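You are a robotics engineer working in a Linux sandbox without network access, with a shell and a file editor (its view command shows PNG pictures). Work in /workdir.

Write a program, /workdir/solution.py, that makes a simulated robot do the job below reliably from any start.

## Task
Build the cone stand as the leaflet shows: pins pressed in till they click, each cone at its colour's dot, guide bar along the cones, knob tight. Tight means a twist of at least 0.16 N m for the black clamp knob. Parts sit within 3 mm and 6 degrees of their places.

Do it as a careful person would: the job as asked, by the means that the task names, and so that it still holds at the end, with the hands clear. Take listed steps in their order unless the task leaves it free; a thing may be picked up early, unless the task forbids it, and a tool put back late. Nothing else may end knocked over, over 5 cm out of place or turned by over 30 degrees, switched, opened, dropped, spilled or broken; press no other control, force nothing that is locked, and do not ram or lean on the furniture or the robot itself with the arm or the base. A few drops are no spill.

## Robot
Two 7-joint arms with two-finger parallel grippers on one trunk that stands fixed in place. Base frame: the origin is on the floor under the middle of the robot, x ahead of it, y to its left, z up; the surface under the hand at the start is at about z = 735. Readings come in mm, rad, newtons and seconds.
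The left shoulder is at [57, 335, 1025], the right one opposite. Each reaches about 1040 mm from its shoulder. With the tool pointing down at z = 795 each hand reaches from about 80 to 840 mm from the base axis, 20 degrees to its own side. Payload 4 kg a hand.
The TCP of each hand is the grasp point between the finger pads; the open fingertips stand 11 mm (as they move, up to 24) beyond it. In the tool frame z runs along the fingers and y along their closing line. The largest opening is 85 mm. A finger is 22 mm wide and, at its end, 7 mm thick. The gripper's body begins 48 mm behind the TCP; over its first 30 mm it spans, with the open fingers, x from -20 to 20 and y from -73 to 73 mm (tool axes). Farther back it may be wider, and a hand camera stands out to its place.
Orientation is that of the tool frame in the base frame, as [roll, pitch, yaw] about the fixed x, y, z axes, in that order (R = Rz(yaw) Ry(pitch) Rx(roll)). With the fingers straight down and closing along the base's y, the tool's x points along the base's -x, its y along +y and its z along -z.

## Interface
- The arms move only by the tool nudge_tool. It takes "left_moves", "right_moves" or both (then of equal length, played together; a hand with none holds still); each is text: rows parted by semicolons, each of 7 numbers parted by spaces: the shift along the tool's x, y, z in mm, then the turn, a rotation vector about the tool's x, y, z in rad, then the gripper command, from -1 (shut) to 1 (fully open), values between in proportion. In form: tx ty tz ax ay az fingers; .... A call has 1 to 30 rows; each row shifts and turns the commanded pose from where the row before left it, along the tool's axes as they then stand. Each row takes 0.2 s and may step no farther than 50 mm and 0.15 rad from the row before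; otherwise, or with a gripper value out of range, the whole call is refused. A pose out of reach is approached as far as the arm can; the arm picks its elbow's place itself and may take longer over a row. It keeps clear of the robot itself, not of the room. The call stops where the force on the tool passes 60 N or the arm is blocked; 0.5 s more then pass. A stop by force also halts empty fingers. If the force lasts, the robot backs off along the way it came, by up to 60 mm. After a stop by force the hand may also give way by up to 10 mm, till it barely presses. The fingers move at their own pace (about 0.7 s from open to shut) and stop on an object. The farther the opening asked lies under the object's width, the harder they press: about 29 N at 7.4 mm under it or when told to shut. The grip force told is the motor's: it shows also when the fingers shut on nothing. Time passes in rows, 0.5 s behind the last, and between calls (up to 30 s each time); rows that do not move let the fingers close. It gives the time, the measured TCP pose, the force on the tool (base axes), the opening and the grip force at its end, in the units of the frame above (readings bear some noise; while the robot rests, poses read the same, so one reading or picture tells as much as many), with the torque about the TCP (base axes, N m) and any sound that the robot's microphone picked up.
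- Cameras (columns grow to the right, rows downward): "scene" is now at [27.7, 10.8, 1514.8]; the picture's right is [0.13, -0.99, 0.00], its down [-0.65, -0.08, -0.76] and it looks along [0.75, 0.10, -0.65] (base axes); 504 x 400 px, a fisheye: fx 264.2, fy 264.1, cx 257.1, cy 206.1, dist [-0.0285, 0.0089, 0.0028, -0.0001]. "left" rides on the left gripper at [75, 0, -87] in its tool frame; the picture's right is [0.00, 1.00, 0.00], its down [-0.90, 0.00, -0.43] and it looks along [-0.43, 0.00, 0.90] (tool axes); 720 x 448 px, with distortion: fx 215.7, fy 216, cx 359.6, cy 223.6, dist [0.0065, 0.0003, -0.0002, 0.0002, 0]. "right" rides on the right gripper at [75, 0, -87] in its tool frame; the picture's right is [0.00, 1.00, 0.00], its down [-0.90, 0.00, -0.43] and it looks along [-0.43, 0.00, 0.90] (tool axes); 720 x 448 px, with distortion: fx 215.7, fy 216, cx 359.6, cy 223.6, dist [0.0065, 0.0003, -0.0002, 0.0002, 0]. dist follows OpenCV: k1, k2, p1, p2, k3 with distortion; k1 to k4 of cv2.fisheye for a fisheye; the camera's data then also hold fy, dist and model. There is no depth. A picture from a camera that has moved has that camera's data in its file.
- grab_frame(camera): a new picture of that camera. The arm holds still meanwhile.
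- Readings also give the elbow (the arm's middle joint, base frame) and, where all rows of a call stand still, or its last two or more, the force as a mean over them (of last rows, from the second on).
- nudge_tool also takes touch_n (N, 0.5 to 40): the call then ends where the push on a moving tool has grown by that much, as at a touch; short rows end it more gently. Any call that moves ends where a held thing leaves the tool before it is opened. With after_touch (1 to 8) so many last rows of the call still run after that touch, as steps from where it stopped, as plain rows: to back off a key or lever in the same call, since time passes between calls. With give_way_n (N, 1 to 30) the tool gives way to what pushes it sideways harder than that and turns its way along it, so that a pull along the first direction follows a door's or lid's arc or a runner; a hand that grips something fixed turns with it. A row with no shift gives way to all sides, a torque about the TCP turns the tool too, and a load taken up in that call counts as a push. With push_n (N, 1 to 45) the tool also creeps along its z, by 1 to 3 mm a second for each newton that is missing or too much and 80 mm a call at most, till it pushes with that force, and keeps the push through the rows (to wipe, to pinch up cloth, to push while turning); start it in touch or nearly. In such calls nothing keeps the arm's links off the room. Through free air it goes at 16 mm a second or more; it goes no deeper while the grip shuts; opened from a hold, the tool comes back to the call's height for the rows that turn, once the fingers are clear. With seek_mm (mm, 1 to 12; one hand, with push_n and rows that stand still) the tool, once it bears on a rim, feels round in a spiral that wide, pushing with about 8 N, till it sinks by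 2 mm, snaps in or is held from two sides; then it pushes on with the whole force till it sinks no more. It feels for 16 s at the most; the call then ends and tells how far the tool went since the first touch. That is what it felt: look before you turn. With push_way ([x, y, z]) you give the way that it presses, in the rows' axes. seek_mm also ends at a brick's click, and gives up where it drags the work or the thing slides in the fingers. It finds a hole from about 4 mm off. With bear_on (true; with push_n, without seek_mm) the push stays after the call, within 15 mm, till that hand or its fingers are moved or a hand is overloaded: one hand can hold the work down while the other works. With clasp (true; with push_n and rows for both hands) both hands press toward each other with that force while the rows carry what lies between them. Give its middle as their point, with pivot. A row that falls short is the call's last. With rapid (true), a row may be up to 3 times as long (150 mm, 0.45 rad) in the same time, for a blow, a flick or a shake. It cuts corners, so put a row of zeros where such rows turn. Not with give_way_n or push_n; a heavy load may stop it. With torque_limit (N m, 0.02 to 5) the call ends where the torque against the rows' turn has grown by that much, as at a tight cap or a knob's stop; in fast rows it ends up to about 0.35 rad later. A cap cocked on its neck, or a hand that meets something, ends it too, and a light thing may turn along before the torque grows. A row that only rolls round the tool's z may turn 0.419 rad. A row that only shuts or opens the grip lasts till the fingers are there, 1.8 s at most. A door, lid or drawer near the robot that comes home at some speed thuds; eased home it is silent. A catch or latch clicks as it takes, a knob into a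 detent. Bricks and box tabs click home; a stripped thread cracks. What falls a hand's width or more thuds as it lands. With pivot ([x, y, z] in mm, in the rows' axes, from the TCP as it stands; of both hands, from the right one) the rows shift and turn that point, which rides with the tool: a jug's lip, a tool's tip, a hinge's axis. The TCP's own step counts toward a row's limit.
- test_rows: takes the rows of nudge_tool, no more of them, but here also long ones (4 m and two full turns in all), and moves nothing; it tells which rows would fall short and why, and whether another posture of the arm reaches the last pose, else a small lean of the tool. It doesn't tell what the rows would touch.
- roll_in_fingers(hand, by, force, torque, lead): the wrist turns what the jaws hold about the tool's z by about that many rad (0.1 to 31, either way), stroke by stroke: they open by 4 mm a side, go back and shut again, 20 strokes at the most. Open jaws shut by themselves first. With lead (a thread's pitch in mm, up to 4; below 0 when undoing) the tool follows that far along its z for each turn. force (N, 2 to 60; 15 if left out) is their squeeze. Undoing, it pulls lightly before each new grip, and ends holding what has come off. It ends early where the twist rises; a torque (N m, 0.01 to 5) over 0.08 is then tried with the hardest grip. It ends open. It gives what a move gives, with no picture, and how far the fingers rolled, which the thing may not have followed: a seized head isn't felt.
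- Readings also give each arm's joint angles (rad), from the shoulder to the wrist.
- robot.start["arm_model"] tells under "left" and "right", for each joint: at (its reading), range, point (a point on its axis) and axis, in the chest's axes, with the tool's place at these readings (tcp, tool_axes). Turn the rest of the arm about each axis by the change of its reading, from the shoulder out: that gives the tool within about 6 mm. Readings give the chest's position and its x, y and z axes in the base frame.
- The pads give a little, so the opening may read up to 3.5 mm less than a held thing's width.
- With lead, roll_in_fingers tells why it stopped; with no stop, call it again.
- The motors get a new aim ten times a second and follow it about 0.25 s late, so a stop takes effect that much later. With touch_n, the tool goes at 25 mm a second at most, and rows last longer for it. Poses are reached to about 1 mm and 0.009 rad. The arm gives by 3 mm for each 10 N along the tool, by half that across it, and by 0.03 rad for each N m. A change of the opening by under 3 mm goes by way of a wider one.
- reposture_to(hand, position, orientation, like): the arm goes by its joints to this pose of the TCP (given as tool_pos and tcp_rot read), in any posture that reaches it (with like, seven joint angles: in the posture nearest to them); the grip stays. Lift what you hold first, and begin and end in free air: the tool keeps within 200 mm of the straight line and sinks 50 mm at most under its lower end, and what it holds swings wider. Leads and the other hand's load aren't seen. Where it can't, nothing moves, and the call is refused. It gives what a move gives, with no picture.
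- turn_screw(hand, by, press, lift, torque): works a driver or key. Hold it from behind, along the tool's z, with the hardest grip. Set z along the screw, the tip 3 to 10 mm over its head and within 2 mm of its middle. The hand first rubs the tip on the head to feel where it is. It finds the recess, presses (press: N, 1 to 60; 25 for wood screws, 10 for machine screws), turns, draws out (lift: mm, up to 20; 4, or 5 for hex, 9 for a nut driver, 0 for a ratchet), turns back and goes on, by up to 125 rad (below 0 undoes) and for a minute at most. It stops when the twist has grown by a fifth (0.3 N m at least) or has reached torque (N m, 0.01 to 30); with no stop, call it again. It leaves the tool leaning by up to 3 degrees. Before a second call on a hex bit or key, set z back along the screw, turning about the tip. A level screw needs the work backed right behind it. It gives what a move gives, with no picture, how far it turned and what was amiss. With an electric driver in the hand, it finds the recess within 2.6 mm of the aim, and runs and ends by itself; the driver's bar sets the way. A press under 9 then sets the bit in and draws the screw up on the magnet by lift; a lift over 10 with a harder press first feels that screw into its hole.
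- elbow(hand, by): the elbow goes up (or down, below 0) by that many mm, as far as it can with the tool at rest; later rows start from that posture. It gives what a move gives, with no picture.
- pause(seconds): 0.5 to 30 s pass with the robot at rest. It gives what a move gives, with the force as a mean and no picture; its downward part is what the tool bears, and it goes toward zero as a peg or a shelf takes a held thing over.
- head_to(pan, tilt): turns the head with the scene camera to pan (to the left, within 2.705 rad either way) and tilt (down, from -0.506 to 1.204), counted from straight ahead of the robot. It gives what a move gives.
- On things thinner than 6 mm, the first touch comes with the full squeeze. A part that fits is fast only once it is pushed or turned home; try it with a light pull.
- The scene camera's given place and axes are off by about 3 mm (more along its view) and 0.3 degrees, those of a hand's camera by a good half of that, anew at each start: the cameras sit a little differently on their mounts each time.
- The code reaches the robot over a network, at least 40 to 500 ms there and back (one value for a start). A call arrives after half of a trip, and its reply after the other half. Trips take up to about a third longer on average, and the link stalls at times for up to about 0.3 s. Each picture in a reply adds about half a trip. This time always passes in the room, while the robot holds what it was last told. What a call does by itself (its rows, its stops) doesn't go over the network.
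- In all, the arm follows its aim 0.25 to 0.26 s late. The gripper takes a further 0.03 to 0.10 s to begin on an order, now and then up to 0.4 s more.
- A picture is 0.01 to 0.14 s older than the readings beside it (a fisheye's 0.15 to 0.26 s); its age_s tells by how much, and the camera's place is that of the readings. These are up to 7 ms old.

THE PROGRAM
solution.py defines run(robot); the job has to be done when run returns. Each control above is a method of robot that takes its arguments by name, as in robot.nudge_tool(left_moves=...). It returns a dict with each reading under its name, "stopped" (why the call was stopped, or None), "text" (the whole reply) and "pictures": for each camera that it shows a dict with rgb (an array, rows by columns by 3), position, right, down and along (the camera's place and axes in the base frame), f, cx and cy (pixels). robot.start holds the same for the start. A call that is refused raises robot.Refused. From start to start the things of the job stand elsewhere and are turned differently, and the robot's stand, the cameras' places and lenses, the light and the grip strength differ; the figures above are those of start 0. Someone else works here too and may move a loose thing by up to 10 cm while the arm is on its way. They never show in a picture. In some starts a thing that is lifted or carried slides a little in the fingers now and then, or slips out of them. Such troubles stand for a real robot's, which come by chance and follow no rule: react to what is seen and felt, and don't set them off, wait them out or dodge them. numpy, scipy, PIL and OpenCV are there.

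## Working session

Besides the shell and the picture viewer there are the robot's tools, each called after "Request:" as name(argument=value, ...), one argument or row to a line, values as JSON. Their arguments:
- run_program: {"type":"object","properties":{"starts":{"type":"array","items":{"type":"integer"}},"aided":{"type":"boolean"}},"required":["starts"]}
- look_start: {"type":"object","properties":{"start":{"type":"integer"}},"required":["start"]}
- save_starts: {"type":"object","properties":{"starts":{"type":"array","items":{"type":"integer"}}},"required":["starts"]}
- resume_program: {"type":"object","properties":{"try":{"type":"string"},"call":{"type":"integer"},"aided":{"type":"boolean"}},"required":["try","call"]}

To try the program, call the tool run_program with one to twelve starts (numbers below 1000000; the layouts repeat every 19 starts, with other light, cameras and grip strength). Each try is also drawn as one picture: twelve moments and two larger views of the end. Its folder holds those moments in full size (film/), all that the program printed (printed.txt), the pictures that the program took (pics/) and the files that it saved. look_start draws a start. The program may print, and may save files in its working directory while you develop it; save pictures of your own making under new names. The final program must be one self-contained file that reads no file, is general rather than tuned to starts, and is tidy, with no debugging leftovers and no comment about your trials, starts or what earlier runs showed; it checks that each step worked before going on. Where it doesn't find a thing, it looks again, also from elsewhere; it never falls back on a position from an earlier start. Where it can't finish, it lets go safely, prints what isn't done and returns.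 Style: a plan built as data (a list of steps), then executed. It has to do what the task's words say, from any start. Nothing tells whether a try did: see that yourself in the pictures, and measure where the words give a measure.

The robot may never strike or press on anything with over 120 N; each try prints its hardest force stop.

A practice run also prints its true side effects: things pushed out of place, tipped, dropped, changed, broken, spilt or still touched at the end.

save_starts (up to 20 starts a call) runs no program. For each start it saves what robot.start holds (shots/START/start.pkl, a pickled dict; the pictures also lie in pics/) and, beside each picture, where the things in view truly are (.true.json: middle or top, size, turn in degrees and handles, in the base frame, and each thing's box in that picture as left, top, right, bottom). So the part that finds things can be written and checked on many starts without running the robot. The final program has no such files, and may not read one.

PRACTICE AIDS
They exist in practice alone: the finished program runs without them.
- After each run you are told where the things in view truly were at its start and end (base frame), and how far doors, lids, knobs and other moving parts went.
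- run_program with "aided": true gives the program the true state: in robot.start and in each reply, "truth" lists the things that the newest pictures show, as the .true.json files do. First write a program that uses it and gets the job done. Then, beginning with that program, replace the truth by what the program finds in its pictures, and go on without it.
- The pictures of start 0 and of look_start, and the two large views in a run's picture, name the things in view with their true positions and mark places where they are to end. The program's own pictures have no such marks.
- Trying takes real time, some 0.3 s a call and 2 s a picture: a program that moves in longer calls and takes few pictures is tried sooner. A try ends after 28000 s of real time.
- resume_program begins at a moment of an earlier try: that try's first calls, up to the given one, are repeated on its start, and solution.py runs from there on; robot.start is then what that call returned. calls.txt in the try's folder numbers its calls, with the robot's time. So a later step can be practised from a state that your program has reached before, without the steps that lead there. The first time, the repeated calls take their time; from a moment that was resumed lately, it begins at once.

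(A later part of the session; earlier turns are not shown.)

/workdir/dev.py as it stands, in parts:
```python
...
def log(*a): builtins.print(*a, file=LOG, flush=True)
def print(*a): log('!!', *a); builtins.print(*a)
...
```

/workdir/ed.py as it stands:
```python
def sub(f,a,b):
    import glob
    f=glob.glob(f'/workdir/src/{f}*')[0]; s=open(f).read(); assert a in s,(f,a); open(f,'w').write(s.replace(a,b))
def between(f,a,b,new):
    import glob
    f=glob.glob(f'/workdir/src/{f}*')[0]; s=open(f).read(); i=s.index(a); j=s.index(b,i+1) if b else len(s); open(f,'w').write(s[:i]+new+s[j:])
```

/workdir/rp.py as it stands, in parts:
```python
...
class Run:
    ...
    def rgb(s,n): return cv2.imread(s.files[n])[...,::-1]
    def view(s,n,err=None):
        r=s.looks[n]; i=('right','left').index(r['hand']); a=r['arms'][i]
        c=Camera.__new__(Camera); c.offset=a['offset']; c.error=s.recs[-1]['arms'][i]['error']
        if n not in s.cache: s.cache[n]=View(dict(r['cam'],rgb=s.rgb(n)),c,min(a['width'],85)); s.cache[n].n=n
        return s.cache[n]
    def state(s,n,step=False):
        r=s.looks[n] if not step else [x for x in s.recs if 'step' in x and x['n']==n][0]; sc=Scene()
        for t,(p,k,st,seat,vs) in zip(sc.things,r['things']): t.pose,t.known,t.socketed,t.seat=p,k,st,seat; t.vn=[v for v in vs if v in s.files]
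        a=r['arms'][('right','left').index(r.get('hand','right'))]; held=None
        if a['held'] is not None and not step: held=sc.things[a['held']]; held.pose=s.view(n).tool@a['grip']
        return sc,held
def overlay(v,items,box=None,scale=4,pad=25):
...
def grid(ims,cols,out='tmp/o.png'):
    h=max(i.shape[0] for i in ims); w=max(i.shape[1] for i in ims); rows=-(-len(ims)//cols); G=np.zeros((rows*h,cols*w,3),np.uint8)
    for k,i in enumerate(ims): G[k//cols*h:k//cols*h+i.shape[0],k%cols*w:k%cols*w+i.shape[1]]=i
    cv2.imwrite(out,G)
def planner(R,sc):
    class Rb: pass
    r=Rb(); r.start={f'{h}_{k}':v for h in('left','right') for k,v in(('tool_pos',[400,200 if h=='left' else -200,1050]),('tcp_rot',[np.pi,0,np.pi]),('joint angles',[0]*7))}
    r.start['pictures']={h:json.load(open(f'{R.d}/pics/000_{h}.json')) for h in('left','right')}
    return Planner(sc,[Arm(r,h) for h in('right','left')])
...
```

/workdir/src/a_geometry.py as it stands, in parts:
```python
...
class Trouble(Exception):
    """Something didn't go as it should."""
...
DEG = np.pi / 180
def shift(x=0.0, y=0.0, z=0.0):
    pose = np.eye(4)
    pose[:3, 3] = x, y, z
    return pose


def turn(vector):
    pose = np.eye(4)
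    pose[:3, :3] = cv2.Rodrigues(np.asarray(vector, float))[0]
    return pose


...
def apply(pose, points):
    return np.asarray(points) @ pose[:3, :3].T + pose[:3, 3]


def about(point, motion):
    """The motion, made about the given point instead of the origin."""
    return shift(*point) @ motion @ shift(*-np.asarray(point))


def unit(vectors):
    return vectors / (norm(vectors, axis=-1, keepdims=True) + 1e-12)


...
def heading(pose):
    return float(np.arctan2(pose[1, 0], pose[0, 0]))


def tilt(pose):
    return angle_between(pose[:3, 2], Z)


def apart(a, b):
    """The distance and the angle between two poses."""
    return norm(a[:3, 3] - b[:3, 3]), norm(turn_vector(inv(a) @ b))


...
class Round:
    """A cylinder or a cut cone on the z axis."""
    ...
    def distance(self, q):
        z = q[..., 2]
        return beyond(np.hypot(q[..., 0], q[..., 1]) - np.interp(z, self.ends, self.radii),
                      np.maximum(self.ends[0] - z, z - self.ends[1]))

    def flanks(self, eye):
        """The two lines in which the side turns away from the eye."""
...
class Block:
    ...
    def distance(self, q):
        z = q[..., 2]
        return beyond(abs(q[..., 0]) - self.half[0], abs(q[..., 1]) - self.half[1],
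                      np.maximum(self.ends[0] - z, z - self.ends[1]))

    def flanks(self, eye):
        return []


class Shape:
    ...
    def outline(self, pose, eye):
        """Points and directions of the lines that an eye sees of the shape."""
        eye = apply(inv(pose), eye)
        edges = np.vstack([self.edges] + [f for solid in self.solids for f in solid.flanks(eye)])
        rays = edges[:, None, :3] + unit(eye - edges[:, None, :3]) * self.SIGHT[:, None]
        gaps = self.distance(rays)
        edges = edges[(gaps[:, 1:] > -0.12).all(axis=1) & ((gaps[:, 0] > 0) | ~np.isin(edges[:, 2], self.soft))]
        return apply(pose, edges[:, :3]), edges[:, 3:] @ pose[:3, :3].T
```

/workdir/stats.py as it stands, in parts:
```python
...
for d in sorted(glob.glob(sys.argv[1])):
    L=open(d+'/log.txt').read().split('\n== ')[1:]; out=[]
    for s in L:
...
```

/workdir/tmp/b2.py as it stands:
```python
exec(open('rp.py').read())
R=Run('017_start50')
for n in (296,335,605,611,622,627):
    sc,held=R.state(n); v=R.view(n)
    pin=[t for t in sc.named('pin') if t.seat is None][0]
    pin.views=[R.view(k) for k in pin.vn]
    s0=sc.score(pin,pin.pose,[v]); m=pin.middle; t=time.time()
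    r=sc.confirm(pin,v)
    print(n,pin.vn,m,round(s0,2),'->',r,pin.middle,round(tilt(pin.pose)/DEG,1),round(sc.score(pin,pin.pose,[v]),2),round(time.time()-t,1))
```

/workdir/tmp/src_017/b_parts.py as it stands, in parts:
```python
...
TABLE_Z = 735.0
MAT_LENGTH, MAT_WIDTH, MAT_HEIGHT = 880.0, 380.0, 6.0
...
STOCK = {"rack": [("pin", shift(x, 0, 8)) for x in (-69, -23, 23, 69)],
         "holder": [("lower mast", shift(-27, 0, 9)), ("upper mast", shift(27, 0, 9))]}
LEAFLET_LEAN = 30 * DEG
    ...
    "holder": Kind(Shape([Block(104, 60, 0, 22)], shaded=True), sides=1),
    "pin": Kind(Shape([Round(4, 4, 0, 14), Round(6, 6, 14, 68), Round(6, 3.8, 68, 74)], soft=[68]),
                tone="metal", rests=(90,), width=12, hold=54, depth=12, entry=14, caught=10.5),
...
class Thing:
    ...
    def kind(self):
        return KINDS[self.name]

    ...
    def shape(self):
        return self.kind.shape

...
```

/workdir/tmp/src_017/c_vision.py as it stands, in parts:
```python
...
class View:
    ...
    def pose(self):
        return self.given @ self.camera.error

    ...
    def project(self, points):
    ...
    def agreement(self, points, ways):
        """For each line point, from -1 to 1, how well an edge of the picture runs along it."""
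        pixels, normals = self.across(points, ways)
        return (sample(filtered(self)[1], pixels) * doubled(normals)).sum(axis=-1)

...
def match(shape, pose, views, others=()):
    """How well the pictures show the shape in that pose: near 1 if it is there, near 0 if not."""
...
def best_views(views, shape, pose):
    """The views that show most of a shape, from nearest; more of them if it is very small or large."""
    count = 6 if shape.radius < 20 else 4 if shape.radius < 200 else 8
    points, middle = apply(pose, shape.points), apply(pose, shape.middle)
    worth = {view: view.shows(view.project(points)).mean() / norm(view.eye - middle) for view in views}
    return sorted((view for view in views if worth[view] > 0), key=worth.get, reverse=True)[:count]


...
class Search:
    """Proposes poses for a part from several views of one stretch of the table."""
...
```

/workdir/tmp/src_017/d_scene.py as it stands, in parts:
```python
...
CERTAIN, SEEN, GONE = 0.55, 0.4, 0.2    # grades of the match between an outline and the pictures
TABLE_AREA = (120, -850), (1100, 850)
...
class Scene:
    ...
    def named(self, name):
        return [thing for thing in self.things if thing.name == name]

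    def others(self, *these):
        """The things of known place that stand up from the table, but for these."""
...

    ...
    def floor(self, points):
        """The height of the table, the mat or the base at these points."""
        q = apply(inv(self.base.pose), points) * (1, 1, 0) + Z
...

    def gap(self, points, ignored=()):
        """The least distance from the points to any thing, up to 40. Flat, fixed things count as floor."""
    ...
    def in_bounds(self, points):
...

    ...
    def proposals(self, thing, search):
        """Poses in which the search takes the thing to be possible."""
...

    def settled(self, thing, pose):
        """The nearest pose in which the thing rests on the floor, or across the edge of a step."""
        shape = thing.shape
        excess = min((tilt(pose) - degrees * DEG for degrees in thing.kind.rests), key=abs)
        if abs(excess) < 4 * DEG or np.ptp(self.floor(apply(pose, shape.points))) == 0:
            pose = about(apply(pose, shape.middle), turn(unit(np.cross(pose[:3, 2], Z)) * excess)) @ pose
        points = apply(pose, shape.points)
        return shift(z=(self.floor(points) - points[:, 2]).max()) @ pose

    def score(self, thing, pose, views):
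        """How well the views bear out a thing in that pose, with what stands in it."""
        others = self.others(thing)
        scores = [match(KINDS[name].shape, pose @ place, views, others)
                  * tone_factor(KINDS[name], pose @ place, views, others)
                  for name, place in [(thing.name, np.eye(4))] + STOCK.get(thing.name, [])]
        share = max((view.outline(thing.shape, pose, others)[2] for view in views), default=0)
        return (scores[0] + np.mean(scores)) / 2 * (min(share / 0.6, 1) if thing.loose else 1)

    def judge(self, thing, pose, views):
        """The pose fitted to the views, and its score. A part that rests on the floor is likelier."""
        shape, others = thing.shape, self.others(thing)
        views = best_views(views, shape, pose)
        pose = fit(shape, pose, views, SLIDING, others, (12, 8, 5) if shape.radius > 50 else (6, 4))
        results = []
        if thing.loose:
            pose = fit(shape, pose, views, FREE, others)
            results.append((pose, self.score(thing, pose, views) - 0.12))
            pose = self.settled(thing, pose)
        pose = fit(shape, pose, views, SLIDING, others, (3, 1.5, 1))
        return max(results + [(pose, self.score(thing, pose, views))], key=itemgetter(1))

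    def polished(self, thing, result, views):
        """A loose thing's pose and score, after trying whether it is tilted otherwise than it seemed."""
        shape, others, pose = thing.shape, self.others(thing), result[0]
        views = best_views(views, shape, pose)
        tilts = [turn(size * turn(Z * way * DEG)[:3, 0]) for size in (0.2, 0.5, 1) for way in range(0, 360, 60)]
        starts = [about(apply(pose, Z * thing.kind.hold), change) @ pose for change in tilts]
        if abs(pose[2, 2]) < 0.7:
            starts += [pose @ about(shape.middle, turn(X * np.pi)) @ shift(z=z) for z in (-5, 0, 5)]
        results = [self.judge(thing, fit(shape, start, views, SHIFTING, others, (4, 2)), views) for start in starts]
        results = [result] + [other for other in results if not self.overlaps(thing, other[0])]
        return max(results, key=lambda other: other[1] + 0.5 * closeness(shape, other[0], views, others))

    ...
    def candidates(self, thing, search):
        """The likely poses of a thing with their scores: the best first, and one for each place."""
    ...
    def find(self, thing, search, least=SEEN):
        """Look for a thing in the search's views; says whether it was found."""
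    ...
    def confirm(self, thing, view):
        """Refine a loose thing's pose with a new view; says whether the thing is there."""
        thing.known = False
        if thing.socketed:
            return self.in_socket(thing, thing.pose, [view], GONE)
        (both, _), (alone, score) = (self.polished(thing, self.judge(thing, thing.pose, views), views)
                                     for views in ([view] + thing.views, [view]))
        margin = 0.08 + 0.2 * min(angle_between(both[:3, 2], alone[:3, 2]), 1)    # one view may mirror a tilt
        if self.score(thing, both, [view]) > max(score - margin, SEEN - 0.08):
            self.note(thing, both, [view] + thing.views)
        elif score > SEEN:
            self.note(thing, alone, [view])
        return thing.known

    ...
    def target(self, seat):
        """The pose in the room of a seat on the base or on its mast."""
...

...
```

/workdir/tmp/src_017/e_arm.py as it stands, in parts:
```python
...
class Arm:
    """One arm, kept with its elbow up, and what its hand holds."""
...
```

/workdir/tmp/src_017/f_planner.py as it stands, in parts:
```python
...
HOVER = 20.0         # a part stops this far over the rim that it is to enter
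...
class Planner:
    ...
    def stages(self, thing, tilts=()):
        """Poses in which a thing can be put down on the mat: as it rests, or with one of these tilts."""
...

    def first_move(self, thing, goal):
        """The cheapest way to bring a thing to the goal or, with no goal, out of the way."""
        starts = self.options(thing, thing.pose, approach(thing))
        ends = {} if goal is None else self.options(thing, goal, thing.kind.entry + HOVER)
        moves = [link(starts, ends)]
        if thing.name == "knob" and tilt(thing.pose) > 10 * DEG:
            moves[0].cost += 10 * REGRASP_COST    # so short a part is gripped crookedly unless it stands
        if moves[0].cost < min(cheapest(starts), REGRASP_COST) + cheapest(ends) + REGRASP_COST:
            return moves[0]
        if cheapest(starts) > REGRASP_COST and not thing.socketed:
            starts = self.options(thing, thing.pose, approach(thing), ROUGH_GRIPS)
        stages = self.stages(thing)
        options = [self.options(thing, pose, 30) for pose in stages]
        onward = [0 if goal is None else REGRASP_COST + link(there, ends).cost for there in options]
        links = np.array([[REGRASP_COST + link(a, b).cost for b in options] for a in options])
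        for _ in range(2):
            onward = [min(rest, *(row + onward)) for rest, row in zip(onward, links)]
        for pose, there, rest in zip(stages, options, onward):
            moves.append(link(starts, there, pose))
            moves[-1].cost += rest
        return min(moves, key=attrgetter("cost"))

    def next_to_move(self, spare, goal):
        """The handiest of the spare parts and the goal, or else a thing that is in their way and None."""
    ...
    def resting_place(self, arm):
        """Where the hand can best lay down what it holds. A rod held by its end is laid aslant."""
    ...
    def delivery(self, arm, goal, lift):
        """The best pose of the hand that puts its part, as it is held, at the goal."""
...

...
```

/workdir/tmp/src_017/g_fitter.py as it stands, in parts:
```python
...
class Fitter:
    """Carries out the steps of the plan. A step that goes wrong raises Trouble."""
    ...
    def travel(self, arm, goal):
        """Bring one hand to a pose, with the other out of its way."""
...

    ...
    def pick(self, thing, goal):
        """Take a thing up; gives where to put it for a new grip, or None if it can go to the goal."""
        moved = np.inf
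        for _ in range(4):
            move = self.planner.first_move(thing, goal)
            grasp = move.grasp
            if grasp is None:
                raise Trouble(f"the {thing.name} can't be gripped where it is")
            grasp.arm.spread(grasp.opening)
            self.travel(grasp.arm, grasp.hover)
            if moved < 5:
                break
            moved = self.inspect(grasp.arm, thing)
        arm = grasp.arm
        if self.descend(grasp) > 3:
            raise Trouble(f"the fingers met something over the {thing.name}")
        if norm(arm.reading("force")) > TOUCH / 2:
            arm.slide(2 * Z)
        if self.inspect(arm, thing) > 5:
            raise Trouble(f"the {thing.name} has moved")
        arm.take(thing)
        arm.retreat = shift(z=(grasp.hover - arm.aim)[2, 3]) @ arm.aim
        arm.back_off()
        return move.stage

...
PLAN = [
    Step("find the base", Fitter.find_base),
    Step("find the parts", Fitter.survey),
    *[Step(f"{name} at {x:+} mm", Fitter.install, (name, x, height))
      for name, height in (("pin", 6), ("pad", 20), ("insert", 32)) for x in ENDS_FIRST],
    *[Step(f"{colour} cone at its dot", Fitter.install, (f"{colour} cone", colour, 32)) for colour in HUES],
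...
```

```bash
cd /workdir && cat > tmp/b3.py <<'E'
exec(open('rp.py').read())
from collections import defaultdict
R=Run('017_start50')
sc,_=R.state(605); pin=[t for t in sc.named('pin') if t.seat is None][0]; pose=pin.pose
ns=[n for n in sorted(R.looks) if 136<n<612]
A=defaultdict(list); out=[]
for n in ns:
    v=R.view(n); s,_=R.state(n); oth=[t for t in s.others() if not(t.name=='pin' and t.seat is None)]
    p,w,sh=v.outline(pin.shape,pose,oth); d=norm(v.eye-pin.middle)
    if sh<.6 or d>330: R.cache.pop(n); continue
    a=v.agreement(p,w); q=apply(inv(pose),p); ax=abs(w@pose[:3,2])>.5
    fs=abs((w*unit(v.eye-p)).sum(1))
    bg=pin.shape.distance(q-2*unit(apply(inv(pose),v.eye)-q))>0
    for qq,aa,x,f,b in zip(q,a,ax,fs,bg):
        key=('flank',int(np.digitize(qq[2],[14,68]))) if x else ('ring',round(qq[2]),round(np.hypot(*qq[:2])),'bg' if b else 'body','short' if f>.85 else '')
        A[key].append(aa)
    out.append((n,round(d),round(a.mean(),2)))
print([(a,b,float(c)) for a,b,c in out])
for k in sorted(A,key=str): print(k,round(len(A[k])/len(out),1),round(np.mean(A[k]),2))
E
python - < tmp/b3.py
```

```text
[(140, 292, 0.26), (142, 272, 0.13), (144, 297, 0.33), (155, 179, 0.1), (159, 204, 0.13), (163, 194, 0.01), (167, 195, 0.09), (178, 161, 0.02), (182, 228, 0.08), (188, 326, 0.21), (190, 322, 0.06), (217, 204, 0.15), (221, 194, 0.01), (225, 195, 0.11), (230, 323, 0.2), (232, 296, 0.15), (238, 199, 0.03), (251, 305, 0.46), (253, 272, 0.42), (255, 305, 0.48), (258, 199, 0.49), (262, 200, 0.49), (283, 250, 0.36), (296, 175, 0.4), (298, 184, 0.34), (306, 158, 0.48), (313, 307, 0.46), (315, 273, 0.39), (317, 308, 0.47), (320, 201, 0.46), (324, 201, 0.49), (335, 174, 0.39), (337, 182, 0.43), (339, 175, 0.33), (380, 148, 0.48), (391, 147, 0.54), (392, 147, 0.48),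 (403, 146, 0.56), (405, 146, 0.52), (416, 146, 0.49), (424, 160, 0.48), (426, 117, 0.4), (445, 160, 0.43), (451, 139, 0.3), (458, 314, 0.5), (460, 273, 0.37), (462, 307, 0.45), (484, 202, 0.45), (488, 201, 0.45), (510, 173, 0.54), (514, 305, 0.44), (516, 273, 0.43), (518, 306, 0.5), (539, 201, 0.48), (543, 201, 0.49), (551, 197, 0.45), (555, 200, 0.41), (559, 176, 0.46), (562, 326, 0.47), (564, 322, 0.43), (591, 201, 0.44), (595, 201, 0.46), (605, 172, 0.47), (611, 119, 0.43)]
('flank', 0) 8.3 0.43
('flank', 1) 21.6 0.69
('flank', 2) 7.7 0.74
('ring', 0, 4, 'bg', '') 5.8 -0.08
('ring', 0, 4, 'bg', 'short') 2.1 -0.01
('ring', 0, 4, 'body', '') 1.5 0.17
('ring', 0, 4, 'body', 'short') 0.3 -0.29
('ring', 14, 4, 'bg', 'short') 0.0 -0.59
('ring', 14, 4, 'body', '') 2.0 -0.14
('ring', 14, 4, 'body', 'short') 1.1 -0.09
('ring', 14, 6, 'bg', '') 6.5 0.13
('ring', 14, 6, 'bg', 'short') 3.2 0.21
('ring', 14, 6, 'body', '') 2.0 -0.33
('ring', 14, 6, 'body', 'short') 0.5 -0.6
('ring', 68, 6, 'bg', '') 0.7 0.39
('ring', 68, 6, 'bg', 'short') 2.7 0.28
('ring', 74, 4, 'bg', '') 5.7 0.51
('ring', 74, 4, 'bg', 'short') 2.9 0.12
('ring', 74, 4, 'body', '') 2.6 -0.11
('ring', 74, 4, 'body', 'short') 0.6 -0.58
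```

```bash
cd /workdir && python - <<'E'
from ed import *
sub('b_','Round(6, 3.8, 68, 74)], soft=[68]),','Round(6, 3.8, 68, 74)], soft=[0, 14, 68]),')
between('d_','    def settled(self','    def score(self','''    def settled(self, thing, pose):
        """The nearest pose in which the thing rests on the floor, or leans on the edge of a step."""
        shape, middle = thing.shape, apply(pose, thing.shape.middle)
        excess = min((tilt(pose) - degrees * DEG for degrees in thing.kind.rests), key=abs)
        on_base = self.floor(middle) > TABLE_Z + MAT_HEIGHT
        if abs(excess) < 4 * DEG or on_base or np.ptp(self.floor(apply(pose, shape.points))) == 0:
            pose = about(middle, turn(unit(np.cross(pose[:3, 2], Z)) * excess)) @ pose
        points = apply(pose, shape.points)
        return shift(z=(self.floor(points) - points[:, 2]).max()) @ pose

    def sunk(self, thing, pose):
        """How deep a thing's middle part would be in the floor."""
        middle = apply(pose, thing.shape.middle)
        return max(self.floor(middle) - thing.shape.distance(thing.shape.middle) - middle[2], 0)

''')
sub('d_','results.append((pose, self.score(thing, pose, views) - 0.12))','results.append((pose, self.score(thing, pose, views) - max(0.12, 0.05 * self.sunk(thing, pose))))')
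sub('d_','''        if self.score(thing, both, [view]) > max(score - margin, SEEN - 0.08):
''','''        ends = [view.project(apply(pose, [0 * Z, thing.shape.height * Z])) for pose in (both, alone)]
        same = norm(ends[0] - ends[1], axis=1).max() < 4 and score > SEEN - 0.08
        if same or self.score(thing, both, [view]) > max(score - margin, SEEN - 0.08):
''')
E
python - < tmp/b2.py
cat > tmp/b4.py <<'E'
exec(open('rp.py').read())
R=Run('017_start50')
for ns in ([140,142,144],[251,253,255],[313,315,317]):
    sc,_=R.state(ns[-1]); pin=[t for t in sc.named('pin') if t.seat is None and not t.known][0]
    V=[R.view(n) for n in ns]; c=pin.middle; S=Search(V,c-237,c+237); t=time.time()
    P=sc.proposals(pin,S); print([ (i,apply(p,pin.shape.middle).round().tolist(),round(tilt(p)/DEG)) for i,p in enumerate(P) if norm(apply(p,pin.shape.middle)-(555,-123,767))<25])
    for p,s in sc.candidates(pin,S)[:6]: print(apply(p,pin.shape.middle),round(tilt(p)/DEG),round(s,2))
    print(time.time()-t)
E
python - < tmp/b4.py
```

```text
296 [258, 266, 262] [ 552.6 -121.6  767. ] 0.33 -> True [ 541.1 -127.5  771.1] 138.2 0.67 5.2
335 [328, 320, 324] [ 552.6 -121.9  767. ] 0.33 -> True [ 541.2 -127.7  771.3] 138.6 0.66 5.1
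605 [591, 595, 599] [ 552.5 -121.8  767. ] 0.42 -> True [ 551.8 -122.   767. ] 90.0 0.46 4.5
611 [605, 591, 595, 599] [ 552.4 -121.8  767. ] 0.56 -> True [ 551.9 -122.   767. ] 90.0 0.63 4.8
622 [] [ 645.1 -306.4  747. ] 0.7 -> True [ 644.5 -306.3  747. ] 90.0 0.73 1.8
627 [622] [ 644.7 -306.3  747. ] 0.48 -> True [ 644.2 -306.3  747. ] 90.0 0.52 2.9
[(13, [556.0, -126.0, 767.0], 90), (15, [540.0, -132.0, 767.0], 90), (19, [558.0, -118.0, 767.0], 90), (20, [576.0, -126.0, 767.0], 90), (21, [568.0, -116.0, 767.0], 90)]
[ 555.9 -125.5  767. ] 90 0.45
[438.4  38.3 747. ] 90 0.45
[ 449.2 -316.7  747. ] 90 0.39
[438.5 -20.4 747. ] 90 0.36
[504.9  41.2 747. ] 90 0.33
[438.6   8.6 747. ] 90 0.31
6.478697061538696
[(12, [538.0, -128.0, 767.0], 90), (15, [554.0, -132.0, 767.0], 90), (16, [556.0, -124.0, 767.0], 90), (17, [568.0, -126.0, 767.0], 90), (22, [554.0, -112.0, 767.0], 90), (34, [538.0, -128.0, 765.0], 55)]
[ 552.4 -121.8  767. ] 90 0.45
[336.7  80.8 747. ] 90 0.41
[ 450.5 -316.7  747. ] 90 0.38
[ 520.2 -194.9  747. ] 90 0.31
[ 379.8 -329.4  747. ] 90 0.29
[437.   62.6 762.3] 58 0.29
6.596374034881592
[(14, [556.0, -123.0, 767.0], 90), (15, [572.0, -125.0, 767.0], 90), (16, [554.0, -133.0, 767.0], 90), (18, [538.0, -129.0, 767.0], 90)]
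[336.5  82.1 747. ] 90 0.48
[ 552.5 -121.8  767. ] 90 0.41
[437.5  71.9 747. ] 90 0.4
[437.   37.7 747. ] 90 0.38
[ 535.7 -180.7  747. ] 90 0.33
[338.6  46.4 747. ] 90 0.32
6.3058695793151855
```

```bash
cd /workdir && cat > tmp/b5.py <<'E'
exec(open('rp.py').read())
R=Run('017_start50')
sc,_=R.state(605); pin=[t for t in sc.named('pin') if t.seat is None][0]; pose=pin.pose
ims=[]
for n in (296,335,627,320):
    if n==627: sc2,_=R.state(627); ps=[t for t in sc2.named('pin') if t.seat is None][0].pose
    else: ps=pose
    v=R.view(n); p,w,sh=v.outline(pin.shape,ps,sc.others(pin)); a=v.agreement(p,w); px=v.project(p)
    x0,y0=(px.min(0)-12).astype(int); x1,y1=(px.max(0)+12).astype(int)
    im=cv2.resize(v.rgb[y0:y1,x0:x1,::-1],None,fx=6,fy=6,interpolation=cv2.INTER_CUBIC)
    for q,aa in zip(px,a): cv2.circle(im,tuple(np.rint((q-(x0,y0)+.5)*6-.5).astype(int).tolist()),2,(0,255,0) if aa>.4 else (0,0,255) if aa<-.1 else (0,255,255),-1)
    ims.append(im); print(n,len(a),a.mean())
grid(ims,4)
E
python - < tmp/b5.py
```

```text
296 72 0.3993112591596404
335 74 0.3873931190876587
627 75 0.5365840455518379
320 77 0.4637216445889839
```

View /workdir/tmp/o.png

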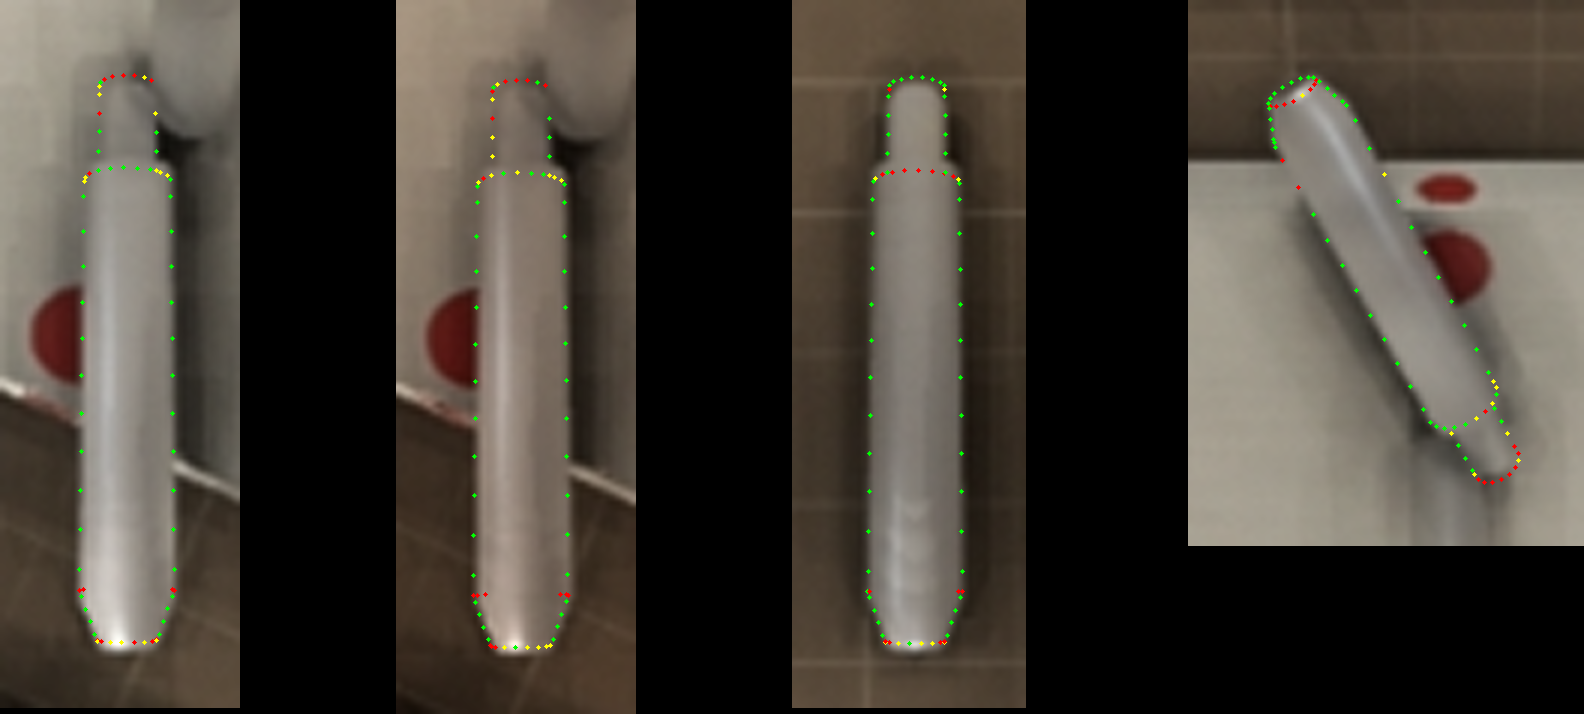

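```bash
cd /workdir && python - <<'E'
from ed import *
sub('a_','''        edges = np.vstack([self.edges] + [f for solid in self.solids for f in solid.flanks(eye)])
''','''        end_on = abs((unit(eye - self.edges[:, :3]) * self.edges[:, 3:]).sum(axis=1)) > 0.85
        rims = self.edges[~end_on] if isinstance(self.solids[0], Round) else self.edges
        edges = np.vstack([rims] + [flank for solid in self.solids for flank in solid.flanks(eye)])
''')
sub('d_','''        views = best_views(views, shape, pose)
        tilts = [''','''        views = best_views(views, shape, pose)
        if len(views) < 2:
            return result
        tilts = [''')
E
python - < tmp/b2.py; python - < tmp/b4.py
```

```text
296 [258, 266, 262] [ 552.6 -121.6  767. ] 0.44 -> True [ 552.  -122.   766.9] 90.0 0.56 4.1
335 [328, 320, 324] [ 552.6 -121.9  767. ] 0.47 -> True [ 552.1 -122.2  766.9] 90.0 0.54 4.3
605 [591, 595, 599] [ 552.5 -121.8  767. ] 0.46 -> True [ 551.7 -122.   766.9] 90.0 0.51 3.6
611 [605, 591, 595, 599] [ 552.4 -121.8  767. ] 0.56 -> True [ 551.9 -122.1  767. ] 90.0 0.64 3.6
622 [] [ 645.1 -306.4  747. ] 0.72 -> True [ 644.5 -306.3  747. ] 90.0 0.78 0.1
627 [622] [ 644.7 -306.3  747. ] 0.62 -> True [ 644.1 -306.3  746.9] 90.0 0.66 1.6
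[(13, [556.0, -126.0, 767.0], 90), (15, [540.0, -132.0, 767.0], 90), (19, [558.0, -118.0, 767.0], 90), (20, [576.0, -126.0, 767.0], 90), (21, [568.0, -116.0, 767.0], 90)]
[ 555.8 -125.5  767. ] 90 0.53
[438.4  38.5 747. ] 90 0.44
[438.6 -20.4 747. ] 90 0.41
[ 449.3 -316.9  747. ] 90 0.38
[504.9  44.5 747. ] 90 0.38
[438.5   9.  747. ] 90 0.36
5.806701183319092
[(12, [538.0, -128.0, 767.0], 90), (15, [554.0, -132.0, 767.0], 90), (16, [556.0, -124.0, 767.0], 90), (17, [568.0, -126.0, 767.0], 90), (22, [554.0, -112.0, 767.0], 90), (34, [538.0, -128.0, 765.0], 55)]
[ 552.2 -121.9  767. ] 90 0.5
[336.8  80.4 747. ] 90 0.42
[ 450.3 -310.1  747. ] 90 0.36
[ 520.1 -178.3  747. ] 90 0.35
[437.4  42.1 757.5] 77 0.34
[ 379.4 -329.9  747. ] 90 0.32
5.970384359359741
[(14, [556.0, -123.0, 767.0], 90), (15, [572.0, -125.0, 767.0], 90), (16, [554.0, -133.0, 767.0], 90), (18, [538.0, -129.0, 767.0], 90)]
[ 552.3 -121.9  767. ] 90 0.49
[336.6  86.4 747. ] 90 0.47
[437.3  46.6 747. ] 90 0.42
[437.5  72.2 747. ] 90 0.4
[338.2  57.4 747. ] 90 0.38
[520.4 -21.1 747. ] 90 0.35
5.9027392864227295
```

```bash
cd /workdir && python - <<'E'
from ed import *
sub('d_','''        starts = [about(apply(pose, Z * thing.kind.hold), change) @ pose for change in tilts]
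        if abs(pose[2, 2]) < 0.7:
            starts += [pose @ about(shape.middle, turn(X * np.pi)) @ shift(z=z) for z in (-5, 0, 5)]
''','''        flipped = pose @ about(shape.middle, turn(X * np.pi))
        starts = [about(apply(start, Z * thing.kind.hold), change) @ start
                  for start in [pose] + [flipped] * (result[1] < CERTAIN) for change in tilts]
        if abs(pose[2, 2]) < 0.7:
            starts += [flipped @ shift(z=z) for z in (-5, 0, 5)]
''')
E
grep -n "return float\|return (scores" src/d_*.py
cat > tmp/b6.py <<'E'
# replay every successful/unsuccessful 'find knob' after 3 looks
exec(open('rp.py').read())
import re
from multiprocessing import Pool
def one(d):
    cv2.setNumThreads(1); R=Run(d); looks=[]; out=[]; on=False
    for l in open(d+'/log.txt'):
        if l.startswith('== knob onto'): on=True; looks=[]
        m=re.match(r'\s+(\d+) look',l)
        if m: looks.append(int(m[1]))
        elif on and l.strip().startswith('find knob'):
            if len(looks)==3:
                sc,_=R.state(looks[-1]); k=sc.named('knob')[0]; V=[R.view(n) for n in looks]
                if k.pose is not None:
                    c=k.middle; t=time.time(); r=sc.find(k,Search(V,c-110,c+110))
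                    out.append(f"{d[5:]} {looks[-1]} old {l.strip()[10:]} NEW {r} {k.middle} t{tilt(k.pose)/DEG:.1f} {sc.score(k,k.pose,V):.2f} {time.time()-t:.0f}s")
            looks=[]
        elif 'confirm' in l or 'find' in l: looks=[]
    print('\n'.join(out),flush=True)
for d in sorted(glob.glob('runs/017*')): one(d)
E
python - < tmp/b6.py
```

```text
139:        return (scores[0] + np.mean(scores)) / 2 * (min(share / 0.6, 1) if thing.loose else 1)Traceback (most recent call last):
  File "<stdin>", line 20, in <module>
  File "<stdin>", line 15, in one
  File "<string>", line 894, in find
  File "<string>", line 848, in polished
TypeError: can't multiply sequence by non-int of type 'numpy.bool'
```

```bash
cd /workdir && python - <<'E'
from ed import *
sub('d_','''                  for start in [pose] + [flipped] * (result[1] < CERTAIN) for change in tilts]''','''                  for start in ([pose] if result[1] > CERTAIN else [pose, flipped]) for change in tilts]''')
E
python - < tmp/b6.py
```

```text
017_start100 397 old True [ 288.  -409.7  747.5] t18.7 0.66 NEW True [ 287.9 -409.7  747.3] t18.5 0.65 10s
017_start100 431 old True [235.1 -41.4 750. ] t0.0 0.65 NEW True [235.3 -41.4 750. ] t0.0 0.66 10s

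017_start69 463 old True [ 361.9 -457.7  750. ] t0.0 0.76 NEW True [ 361.9 -457.6  750. ] t0.0 0.78 12s
017_start70 460 old False [ 238.9 -277.9  744.4] t31.3 0.00 NEW False [ 238.9 -277.9  744.4] t31.3 0.27 12s
017_start70 471 old True [ 239.6 -277.   748.6] t40.6 0.67 NEW True [ 239.6 -276.9  748.7] t40.8 0.70 10s
017_start70 483 old True [ 239.5 -277.1  748.3] t40.7 0.65 NEW True [ 239.6 -277.1  748.4] t40.9 0.70 10s
017_start70 520 old True [366.2  87.2 750. ] t0.0 0.69 NEW True [366.   87.1 750. ] t0.0 0.68 11s
017_start74 417 old True [ 314.8 -302.   750. ] t0.0 0.59 NEW True [ 314.7 -301.9  750. ] t0.0 0.58 10s
017_start75 449 old True [ 336.4 -364.1  753.8] t161.8 0.42 NEW True [ 338.7 -365.3  747.3] t32.8 0.74 15s
017_start75 466 old True [ 336.3 -366.2  750. ] t0.0 0.58 NEW True [ 336.6 -364.4  752.6] t23.8 0.59 10s
017_start75 477 old True [ 338.6 -365.3  747.5] t32.9 0.73 NEW True [ 338.6 -365.2  747.5] t32.5 0.74 12s
017_start75 509 old True [ 384.  -135.3  750. ] t0.0 0.73 NEW True [ 384.  -135.2  750. ] t0.0 0.76 10s
017_start79 428 old True [ 314.  -458.7  747.3] t23.3 0.76 NEW True [ 313.9 -458.6  747.4] t23.2 0.79 10s
017_start79 461 old True [ 336.4 -151.2  750. ] t0.0 0.74 NEW True [ 336.3 -151.1  750. ] t0.0 0.75 10s
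017_start90 499 old True [ 416.3 -508.8  748.2] t45.0 0.57 NEW True [ 416.3 -508.9  748.2] t45.0 0.57 10s
017_start90 535 old True [438.1 155.9 750. ] t0.0 0.75 NEW True [437.9 155.7 750. ] t0.0 0.76 12s
```

```bash
cd /workdir && cat > tmp/b4.py <<'E'
exec(open('rp.py').read())
R=Run('017_start70')
ns=[n for n in sorted(R.looks) if n<=460][-3:]
sc,_=R.state(ns[-1]); k=sc.named('knob')[0]; print(k.known,k.middle,ns)
V=[R.view(n) for n in ns]; c=k.middle; S=Search(V,c-110,c+110)
true=R.state(483)[0].named('knob')[0].pose
print(sc.score(k,true,V),[v.outline(k.shape,true,sc.others(k))[2] for v in V])
P=sc.proposals(k,S); print([ (i,apply(p,k.shape.middle).round().tolist(),round(tilt(p)/DEG)) for i,p in enumerate(P) if norm(apply(p,k.shape.middle)-c)<25])
for p,s in sc.candidates(k,S)[:6]: print(apply(p,k.shape.middle),round(tilt(p)/DEG),round(s,2))
grid([overlay(v,[(k.shape,true),(k.shape,k.pose)],pad=50,scale=3) for v in V],3)
E
python - < tmp/b4.py; grep -n "knob" runs/017_start70/log.txt | head
```

```text
False [ 238.9 -277.9  744.4] [456, 458, 460]
0.31734569403538 [np.float64(1.0), np.float64(1.0), np.float64(1.0)]
[(0, [239.0, -280.0, 750.0], 0), (12, [241.0, -278.0, 753.0], 45), (24, [253.0, -280.0, 756.0], 90), (36, [237.0, -274.0, 750.0], 180)]
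[ 239.4 -278.8  763.5] 46 0.37
60:  find knob False - 0.00
90:  find knob True [ 238.9 -277.9  744.4] t31.3 0.71
299:  find knob False [ 238.9 -277.9  744.4] t31.3 0.00
689:== knob onto the stud call 451 clock 1098.8 real 2259
699:  find knob False [ 238.9 -277.9  744.4] t31.3 0.00
711:  find knob True [ 239.6 -277.   748.6] t40.6 0.67
724:  find knob True [ 239.5 -277.1  748.3] t40.7 0.65
725:  first_move knob [ 239.5 -277.1  748.3] 15.7 right z[-3.3  0.  -9.4] x[ 9.4 -0.1 -3.3] stage [365.2  84.1 746.9] [ 0.  -0.7  0.7]
726:  first_move knob [ 239.5 -277.1  748.3] 15.7 right z[-3.3  0.  -9.4] x[ 9.4 -0.1 -3.3] stage [365.2  84.1 746.9] [ 0.  -0.7  0.7]
732:  confirm knob True [ 239.6 -277.1  748.2] t40.0 0.62
```

View /workdir/tmp/o.png

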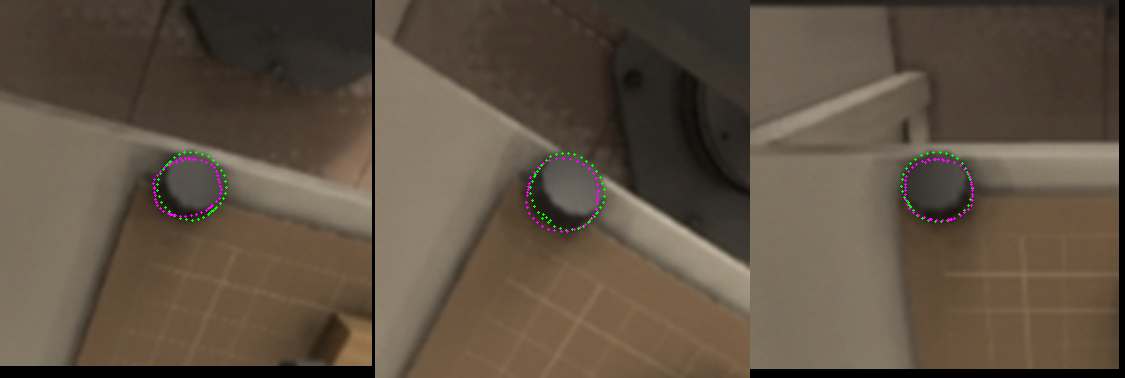

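```bash
cd /workdir && cat > tmp/b7.py <<'E'
exec(open('rp.py').read())
import re
def truthname(n):
    for k in ('pad','insert','lower mast','upper mast','bar','knob','pin','base'):
        if k in n: return k
    return n.split()[0]+' cone'
def one(d):
    cv2.setNumThreads(1); R=Run(d); steps=[r for r in R.recs if 'step' in r]
    ns=[n for n in sorted(R.looks) if n>steps[1]['n']][:14]
    sc,_=R.state(ns[-1]); end,_=R.state(steps[2]['n'],True); sc.base.pose=end.base.pose
    V=[R.view(n) for n in ns]; S=Search(V,*TABLE_AREA,3); t0=time.time(); old=sc.mat.middle
    sc.mat.known=False; sc.find(sc.mat,S); L=[f'mat {old} -> {sc.mat.middle} {sc.score(sc.mat,sc.mat.pose,sc.mat.views):.2f} {time.time()-t0:.0f}s']
    truth=[x for n in ns for x in R.looks[n]['truth']]
    for t in sc.things:
        if t.known: continue
        if not sc.find(t,S,CERTAIN if t.loose else SEEN): L.append(f'MISS {t.name}'); continue
        c=[(np.array(x['centre']),x['tilt']) for x in truth if truthname(x['name'])==t.name] or [(e.middle,tilt(e.pose)/DEG) for e in end.named(t.name) if e.pose is not None]
        x=min(c,key=lambda x:norm(x[0]-t.middle)); s=sc.score(t,t.pose,t.views)
        if norm(x[0]-t.middle)>3 or abs(x[1]-tilt(t.pose)/DEG)>5: L.append(f'{t.name} {t.middle-x[0]} t{tilt(t.pose)/DEG:.0f}/{x[1]:.0f} {s:.2f}')
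    print(d[5:],int(d.split('start')[1])%19,round(time.time()-t0),' | '.join(L),flush=True)
import os
ds={}
for d in sorted(glob.glob('runs/01[3-7]*')):
    if os.path.exists(d+'/pics') and '016_start50' not in d: ds[int(d.split('start')[1])%19]=d
ds=[ds[k] for k in sorted(ds)]
for d in ds[int(sys.argv[1])::2]: one(d)
E
(python - 0 < tmp/b7.py > tmp/b7a.txt 2>&1 &); timeout 570 python - 1 < tmp/b7.py; cat tmp/b7a.txt
```

```text
015_start58 1 117 mat [ 564. -110.  738.] -> [ 567.2 -110.6  738. ] 0.67 1s
017_start79 3 110 mat [465.  -10.7 738. ] -> [466.8 -10.7 738. ] 0.68 1s
017_start100 5 114 mat [366.1  39.  738. ] -> [366.   39.4 738. ] 0.74 1s
016_start64 7 121 mat [464.8  36.2 738. ] -> [467.   40.2 738. ] 0.63 1s | knob [-0.2 -1.3 -1.3] t0/10 0.79
016_start76 0 128 mat [ 564.2 -112.6  738. ] -> [ 567.3 -110.2  738. ] 0.70 1s
016_start59 2 125 mat [514.3 -55.3 738. ] -> [517.1 -49.1 738. ] 0.64 1s
016_start61 4 118 mat [ 564.9 -108.3  738. ] -> [ 567.3 -109.8  738. ] 0.71 1s
015_start63 6 121 mat [421.1  38.1 738. ] -> [417.2  39.  738. ] 0.63 1s
```

```bash
cd /workdir && (python - 9 < tmp/b7.py > tmp/b7b.txt 2>&1 &) ; sleep 2; ls *.py tmp/*.py; sed -n 40,60p t7.py; cat ds.py | head -20
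```

```text
a.py
dev.py
ds.py
e1.py
ed.py
geo.py
mont.py
rp.py
solution.py
stats.py
t1.py
t2.py
t3.py
t4.py
t5.py
t6.py
t7.py
tmp/a1.py
tmp/a2.py
tmp/b1.py
tmp/b2.py
tmp/b3.py
tmp/b4.py
tmp/b5.py
tmp/b6.py
tmp/b7.py
tmp/e.py
tmp/k.py
tmp/p.py
tmp/v.py
up.py
xlib.py
            if stage is None: t.seat=seat; break
        except Trouble as e: print('  TROUBLE',st.title,e); [setattr(a,'held',None) for a in f.arms]
    print('  jumps',N[0],round(time.time()-t0))
import pickle,glob,cv2,numpy as np,json
def dataset(d):
    D=pickle.load(open(d+'/data.pkl','rb'))
    fs=[f for f in sorted(glob.glob(d+'/pics/*.png')) if '/000_' not in f]
    for f,x in zip(fs,D['data']): x['cam']['rgb']=cv2.imread(f)[:,:,::-1].copy(); x['file']=f
    return D
```

```bash
cd /workdir && python - <<'E'
from ed import *
sub('g_','''            if grasp is None:
                raise Trouble(f"the {thing.name} can't be gripped where it is")''','''            if grasp is None:
                thing.known = False
                raise Trouble(f"the {thing.name} can't be gripped as it seems to lie")''')
sub('f_','''        stages = self.stages(thing)
''','''        stages = [pose for pose in self.stages(thing) if goal is not None or apart(pose, thing.pose)[0] > 160]
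''')
E
cat > t8.py <<'E'
# offline planner test with random dropped poses:  python - SEED N [names] < t8.py
exec(open('rp.py').read())
import os
cv2.setNumThreads(1)
ds={}
for d in sorted(glob.glob('runs/01[5-7]*')):
    if 'built' in open(d+'/printed.txt').read() if os.path.exists(d+'/printed.txt') else 0: ds[int(d.split('start')[1])%19]=d
def dense(shape):
    P=[]
    for s in shape.solids:
        e=s.edges[:,:3]; a,b=e[e[:,2]==s.ends[0]],e[e[:,2]==s.ends[1]]
        for z in np.linspace(*s.ends,int((s.ends[1]-s.ends[0])/4)+2):
            k=np.interp(z,s.ends,s.radii)/s.radii[0] if hasattr(s,'radii') else 1; P.append(a*(k,k,0)+Z*z)
    return np.vstack(P)
def dropped(sc,t,spot,rng):
    D=dense(t.shape)
    for _ in range(200):
        xy=spot[:2]+rng.normal(0,35,2); yaw=rng.uniform(0,2*np.pi); rest=rng.choice(t.kind.rests); best=None
        if t.name=='bar': yaw=heading(t.pose)+rng.normal(0,.1); xy=spot[:2]+rng.normal(0,10,2)
        if xy[0]<sc.mat.pose[0,3]-195: continue
        for dt in range(-30,31,3):
            p=shift(*xy)@turn(Z*yaw)@turn(X*(rest+dt)*DEG)@shift(*-t.shape.middle); q=apply(p,D); z=(sc.floor(q)-q[:,2]).max()
            if best is None or z<best[0]-.01: best=z,shift(z=z)@p
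        q=apply(best[1],D)
        if sc.gap(q,[t,sc.base])>0 and sc.in_bounds(q): return best[1]
def trial(seed,names,verbose=False):
    rng=np.random.default_rng(seed); d=ds[rng.choice(sorted(ds))]; R=Run(d)
    kind=rng.choice(names); steps=[s for s in PLAN if s.action is Fitter.install and kind in s.arguments[0]]; st=steps[rng.integers(len(steps))]
    S={r['step']:r for r in R.recs if 'step' in r}; r=S[st.title]; sc,_=R.state(r['n'],True)
    name,place,h=st.arguments; spot=sc.target(shift(r['dots'].get(place,place),0,h))[:3,3]
    st=[s for s in steps if s.arguments[0]==name][-1]; r=S[st.title]; sc,_=R.state(r['n'],True)
    name,place,h=st.arguments; goal=sc.target(shift(r['dots'].get(place,place),0,h))
    t=[t for t in sc.named(name) if t.loose][0]; at='target' if rng.random()<.5 and name!='bar' else 'source'
    pose=dropped(sc,t,spot if at=='target' else t.middle,rng)
    if pose is None: return
    t.pose,t.known,t.socketed=pose,True,False
    f=Fitter.__new__(Fitter); f.scene=sc; f.planner=planner(R,sc); f.arms=f.planner.arms
    for a,x in zip(f.arms,r['arms']): a.aim=x['aim']
    Arm.jump=lambda a,g:setattr(a,'aim',g)
    L=[f"{seed} {d[5:]} {name} {at} {apply(inv(sc.base.pose),t.middle).round()} t{tilt(pose)/DEG:.0f}"]; t0=time.time(); globals().update(F=f,T=t,GOAL=goal)
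    try:
        for _ in range(8):
            o,gl=f.planner.next_to_move([t],goal)
            m=f.planner.first_move(o,gl); g,stage=m.grasp,m.stage; a=g.arm
            a.opening=g.opening; f.travel(a,g.hover); a.held=o; a.grip=inv(g.pose)@o.pose
            seen=a.grip; x,_,z=apply(seen,Z*o.kind.hold); a.grip=shift(x,0,z)@turn(Y*np.arctan2(seen[0,2],seen[2,2]))@shift(z=-o.kind.hold)
            L.append(f"{o.name if o is not t else ''}{m.cost:.0f}{'s' if stage is not None else ''}")
            g2=f.planner.delivery(a,goal if stage is None else stage,o.kind.entry+HOVER if stage is None else 30)
            if g2 is None: L.append('nodelivery'); stage=f.planner.resting_place(a); g2=f.planner.delivery(a,stage,30)
            f.travel(a,g2.hover); o.pose=g2.pose@a.grip; a.held=None
            if stage is None: break
        else: L.append('LOOP')
    except Trouble as e: L.append(f'TROUBLE {e}')
    print(*L,f'[{time.time()-t0:.0f}s]',flush=True)
ALL=['pin','pad','insert','cone','lower mast','upper mast','bar','knob']
if sys.argv[1:]:
    for seed in range(int(sys.argv[1]),int(sys.argv[1])+int(sys.argv[2])): trial(seed,sys.argv[3:] or ALL)
E
timeout 560 python - 0 200 < t8.py; cat tmp/b7a.txt tmp/b7b.txt
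```

```text
0 016_start73 upper mast target [-47.  53.  25.] t114 bar15s TROUBLE no upper mast can be reached [7s]
1 015_start65 lower mast source [ 338. -164.    9.] t90 knob1s bar0s TROUBLE no lower mast can be reached [44s]
2 015_start72 insert source [-550. -140.   11.] t0 0 [5s]
3 015_start72 pin source [-156. -250.    6.] t90 14 [6s]
4 017_start70 knob source [ 395. -194.   11.] t15 9s 0 [46s]
5 017_start69 bar source [   8. -106.    6.] t0 1 [1s]
6 015_start65 lower mast target [ 1. 63. 25.] t105 31s 14 [7s]
7 017_start74 upper mast source [ 211. -105.    7.] t90 10 [1s]
8 017_start70 insert target [216. -12.  17.] t180 39s 14 [45s]
9 015_start65 bar source [  76. -105.    6.] t0 1 [1s]
10 017_start90 knob target [-10. -28.  29.] t0 37 [71s]
11 016_start59 pad source [ 533. -212.    0.] t0 0 [4s]
12 016_start68 insert target [ -9. -22.  37.] t0 0 [7s]
13 017_start74 bar source [ -0. -82.   6.] t0 18s 1 [3s]
14 016_start59 bar source [  -5. -100.    6.] t0 1 [2s]
15 017_start74 upper mast source [ 203. -225.    7.] t90 19 nodelivery 14 [7s]
16 015_start67 lower mast target [-20.  20.  29.] t90 bar0s TROUBLE no lower mast can be reached [8s]
17 017_start90 bar source [   8. -109.    6.] t0 1 [1s]
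18 016_start73 red cone target [-15. -39.  44.] t94 26s 0 [33s]
19 016_start68 yellow cone target [-173.   48.   68.] t0 0 [8s]
20 016_start73 insert target [ 87. -32.  37.] t180 47s 11 [30s]
21 017_start100 bar source [-43. 150.   6.] t0 1 [1s]
22 017_start90 insert target [-186.  -21.   33.] t30 6 [5s]
23 016_start76 upper mast source [273. -76.   7.] t90 11 [4s]
24 016_start64 insert source [ 322. -259.   17.] t93 12 [4s]
25 015_start66 pad target [-36.  36.  26.] t0 0 [5s]
26 016_start73 green cone target [-102.   55.   68.] t0 0 [7s]
27 016_start76 upper mast target [28. 61. 23.] t72 30s 9 [5s]
28 017_start69 bar source [  12. -101.    6.] t0 1 [1s]
29 017_start74 pin source [ -86. -237.    6.] t90 24s 9 [10s]
30 016_start59 pad target [-45.  -7.  26.] t0 0 [5s]
31 015_start67 knob target [-10.  27.  29.] t0 TROUBLE no knob can be reached [57s]
32 016_start73 pad target [-33. -37.  26.] t0 0 [5s]
33 016_start73 yellow cone source [343.  16.  24.] t94 11 [18s]
34 015_start58 pin target [110.  12.  26.] t90 35s 9 [9s]
35 015_start58 insert source [-446. -323.   11.] t93 14 [19s]
36 016_start64 pad source [-331. -181.    6.] t0 0 [4s]
37 017_start79 upper mast source [-177.  159.    7.] t90 42s 9 [5s]
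38 016_start61 yellow cone source [238. -46.  48.] t0 1 [7s]
39 017_start75 lower mast source [-355.  192.    9.] t90 59s 22 [10s]
40 015_start67 upper mast source [ 247. -104.    7.] t90 10 [1s]
41 017_start69 knob source [ 381. -227.    9.] t0 0 [3s]
42 015_start58 bar source [  37. -125.    6.] t0 3 [1s]
43 015_start66 upper mast target [19. -4. 27.] t90 bar1s TROUBLE no upper mast can be reached [8s]
44 017_start69 pin target [-84.  40.  26.] t90 10 [3s]
016_start76 0 128 mat [ 564.2 -112.6  738. ] -> [ 567.3 -110.2  738. ] 0.70 1s
016_start59 2 125 mat [514.3 -55.3 738. ] -> [517.1 -49.1 738. ] 0.64 1s
016_start61 4 118 mat [ 564.9 -108.3  738. ] -> [ 567.3 -109.8  738. ] 0.71 1s
015_start63 6 121 mat [421.1  38.1 738. ] -> [417.2  39.  738. ] 0.63 1s
015_start65 8 131 mat [467.1  37.7 738. ] -> [467.1  40.4 738. ] 0.64 1s
015_start67 10 204 mat [465.4 -12.3 738. ] -> [463.5 -13.9 738. ] 0.61 2s
017_start69 12 195 mat [513.2 -58.1 738. ] -> [516.1 -60.6 738. ] 0.67 2s | MISS pad
015_start66 9 149 mat [516.1 -59.5 738. ] -> [517.5 -60.1 738. ] 0.59 1s
016_start68 11 153 mat [419.7  22.  738. ] -> [422.6  22.4 738. ] 0.63 1s | leaflet [7.  0.6 0. ] t30/30 0.61
017_start70 13 148 mat [415.2 137.7 738. ] -> [417.2 139.2 738. ] 0.63 1s | knob [1.6 0.8 3.9] t36/31 0.69
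```

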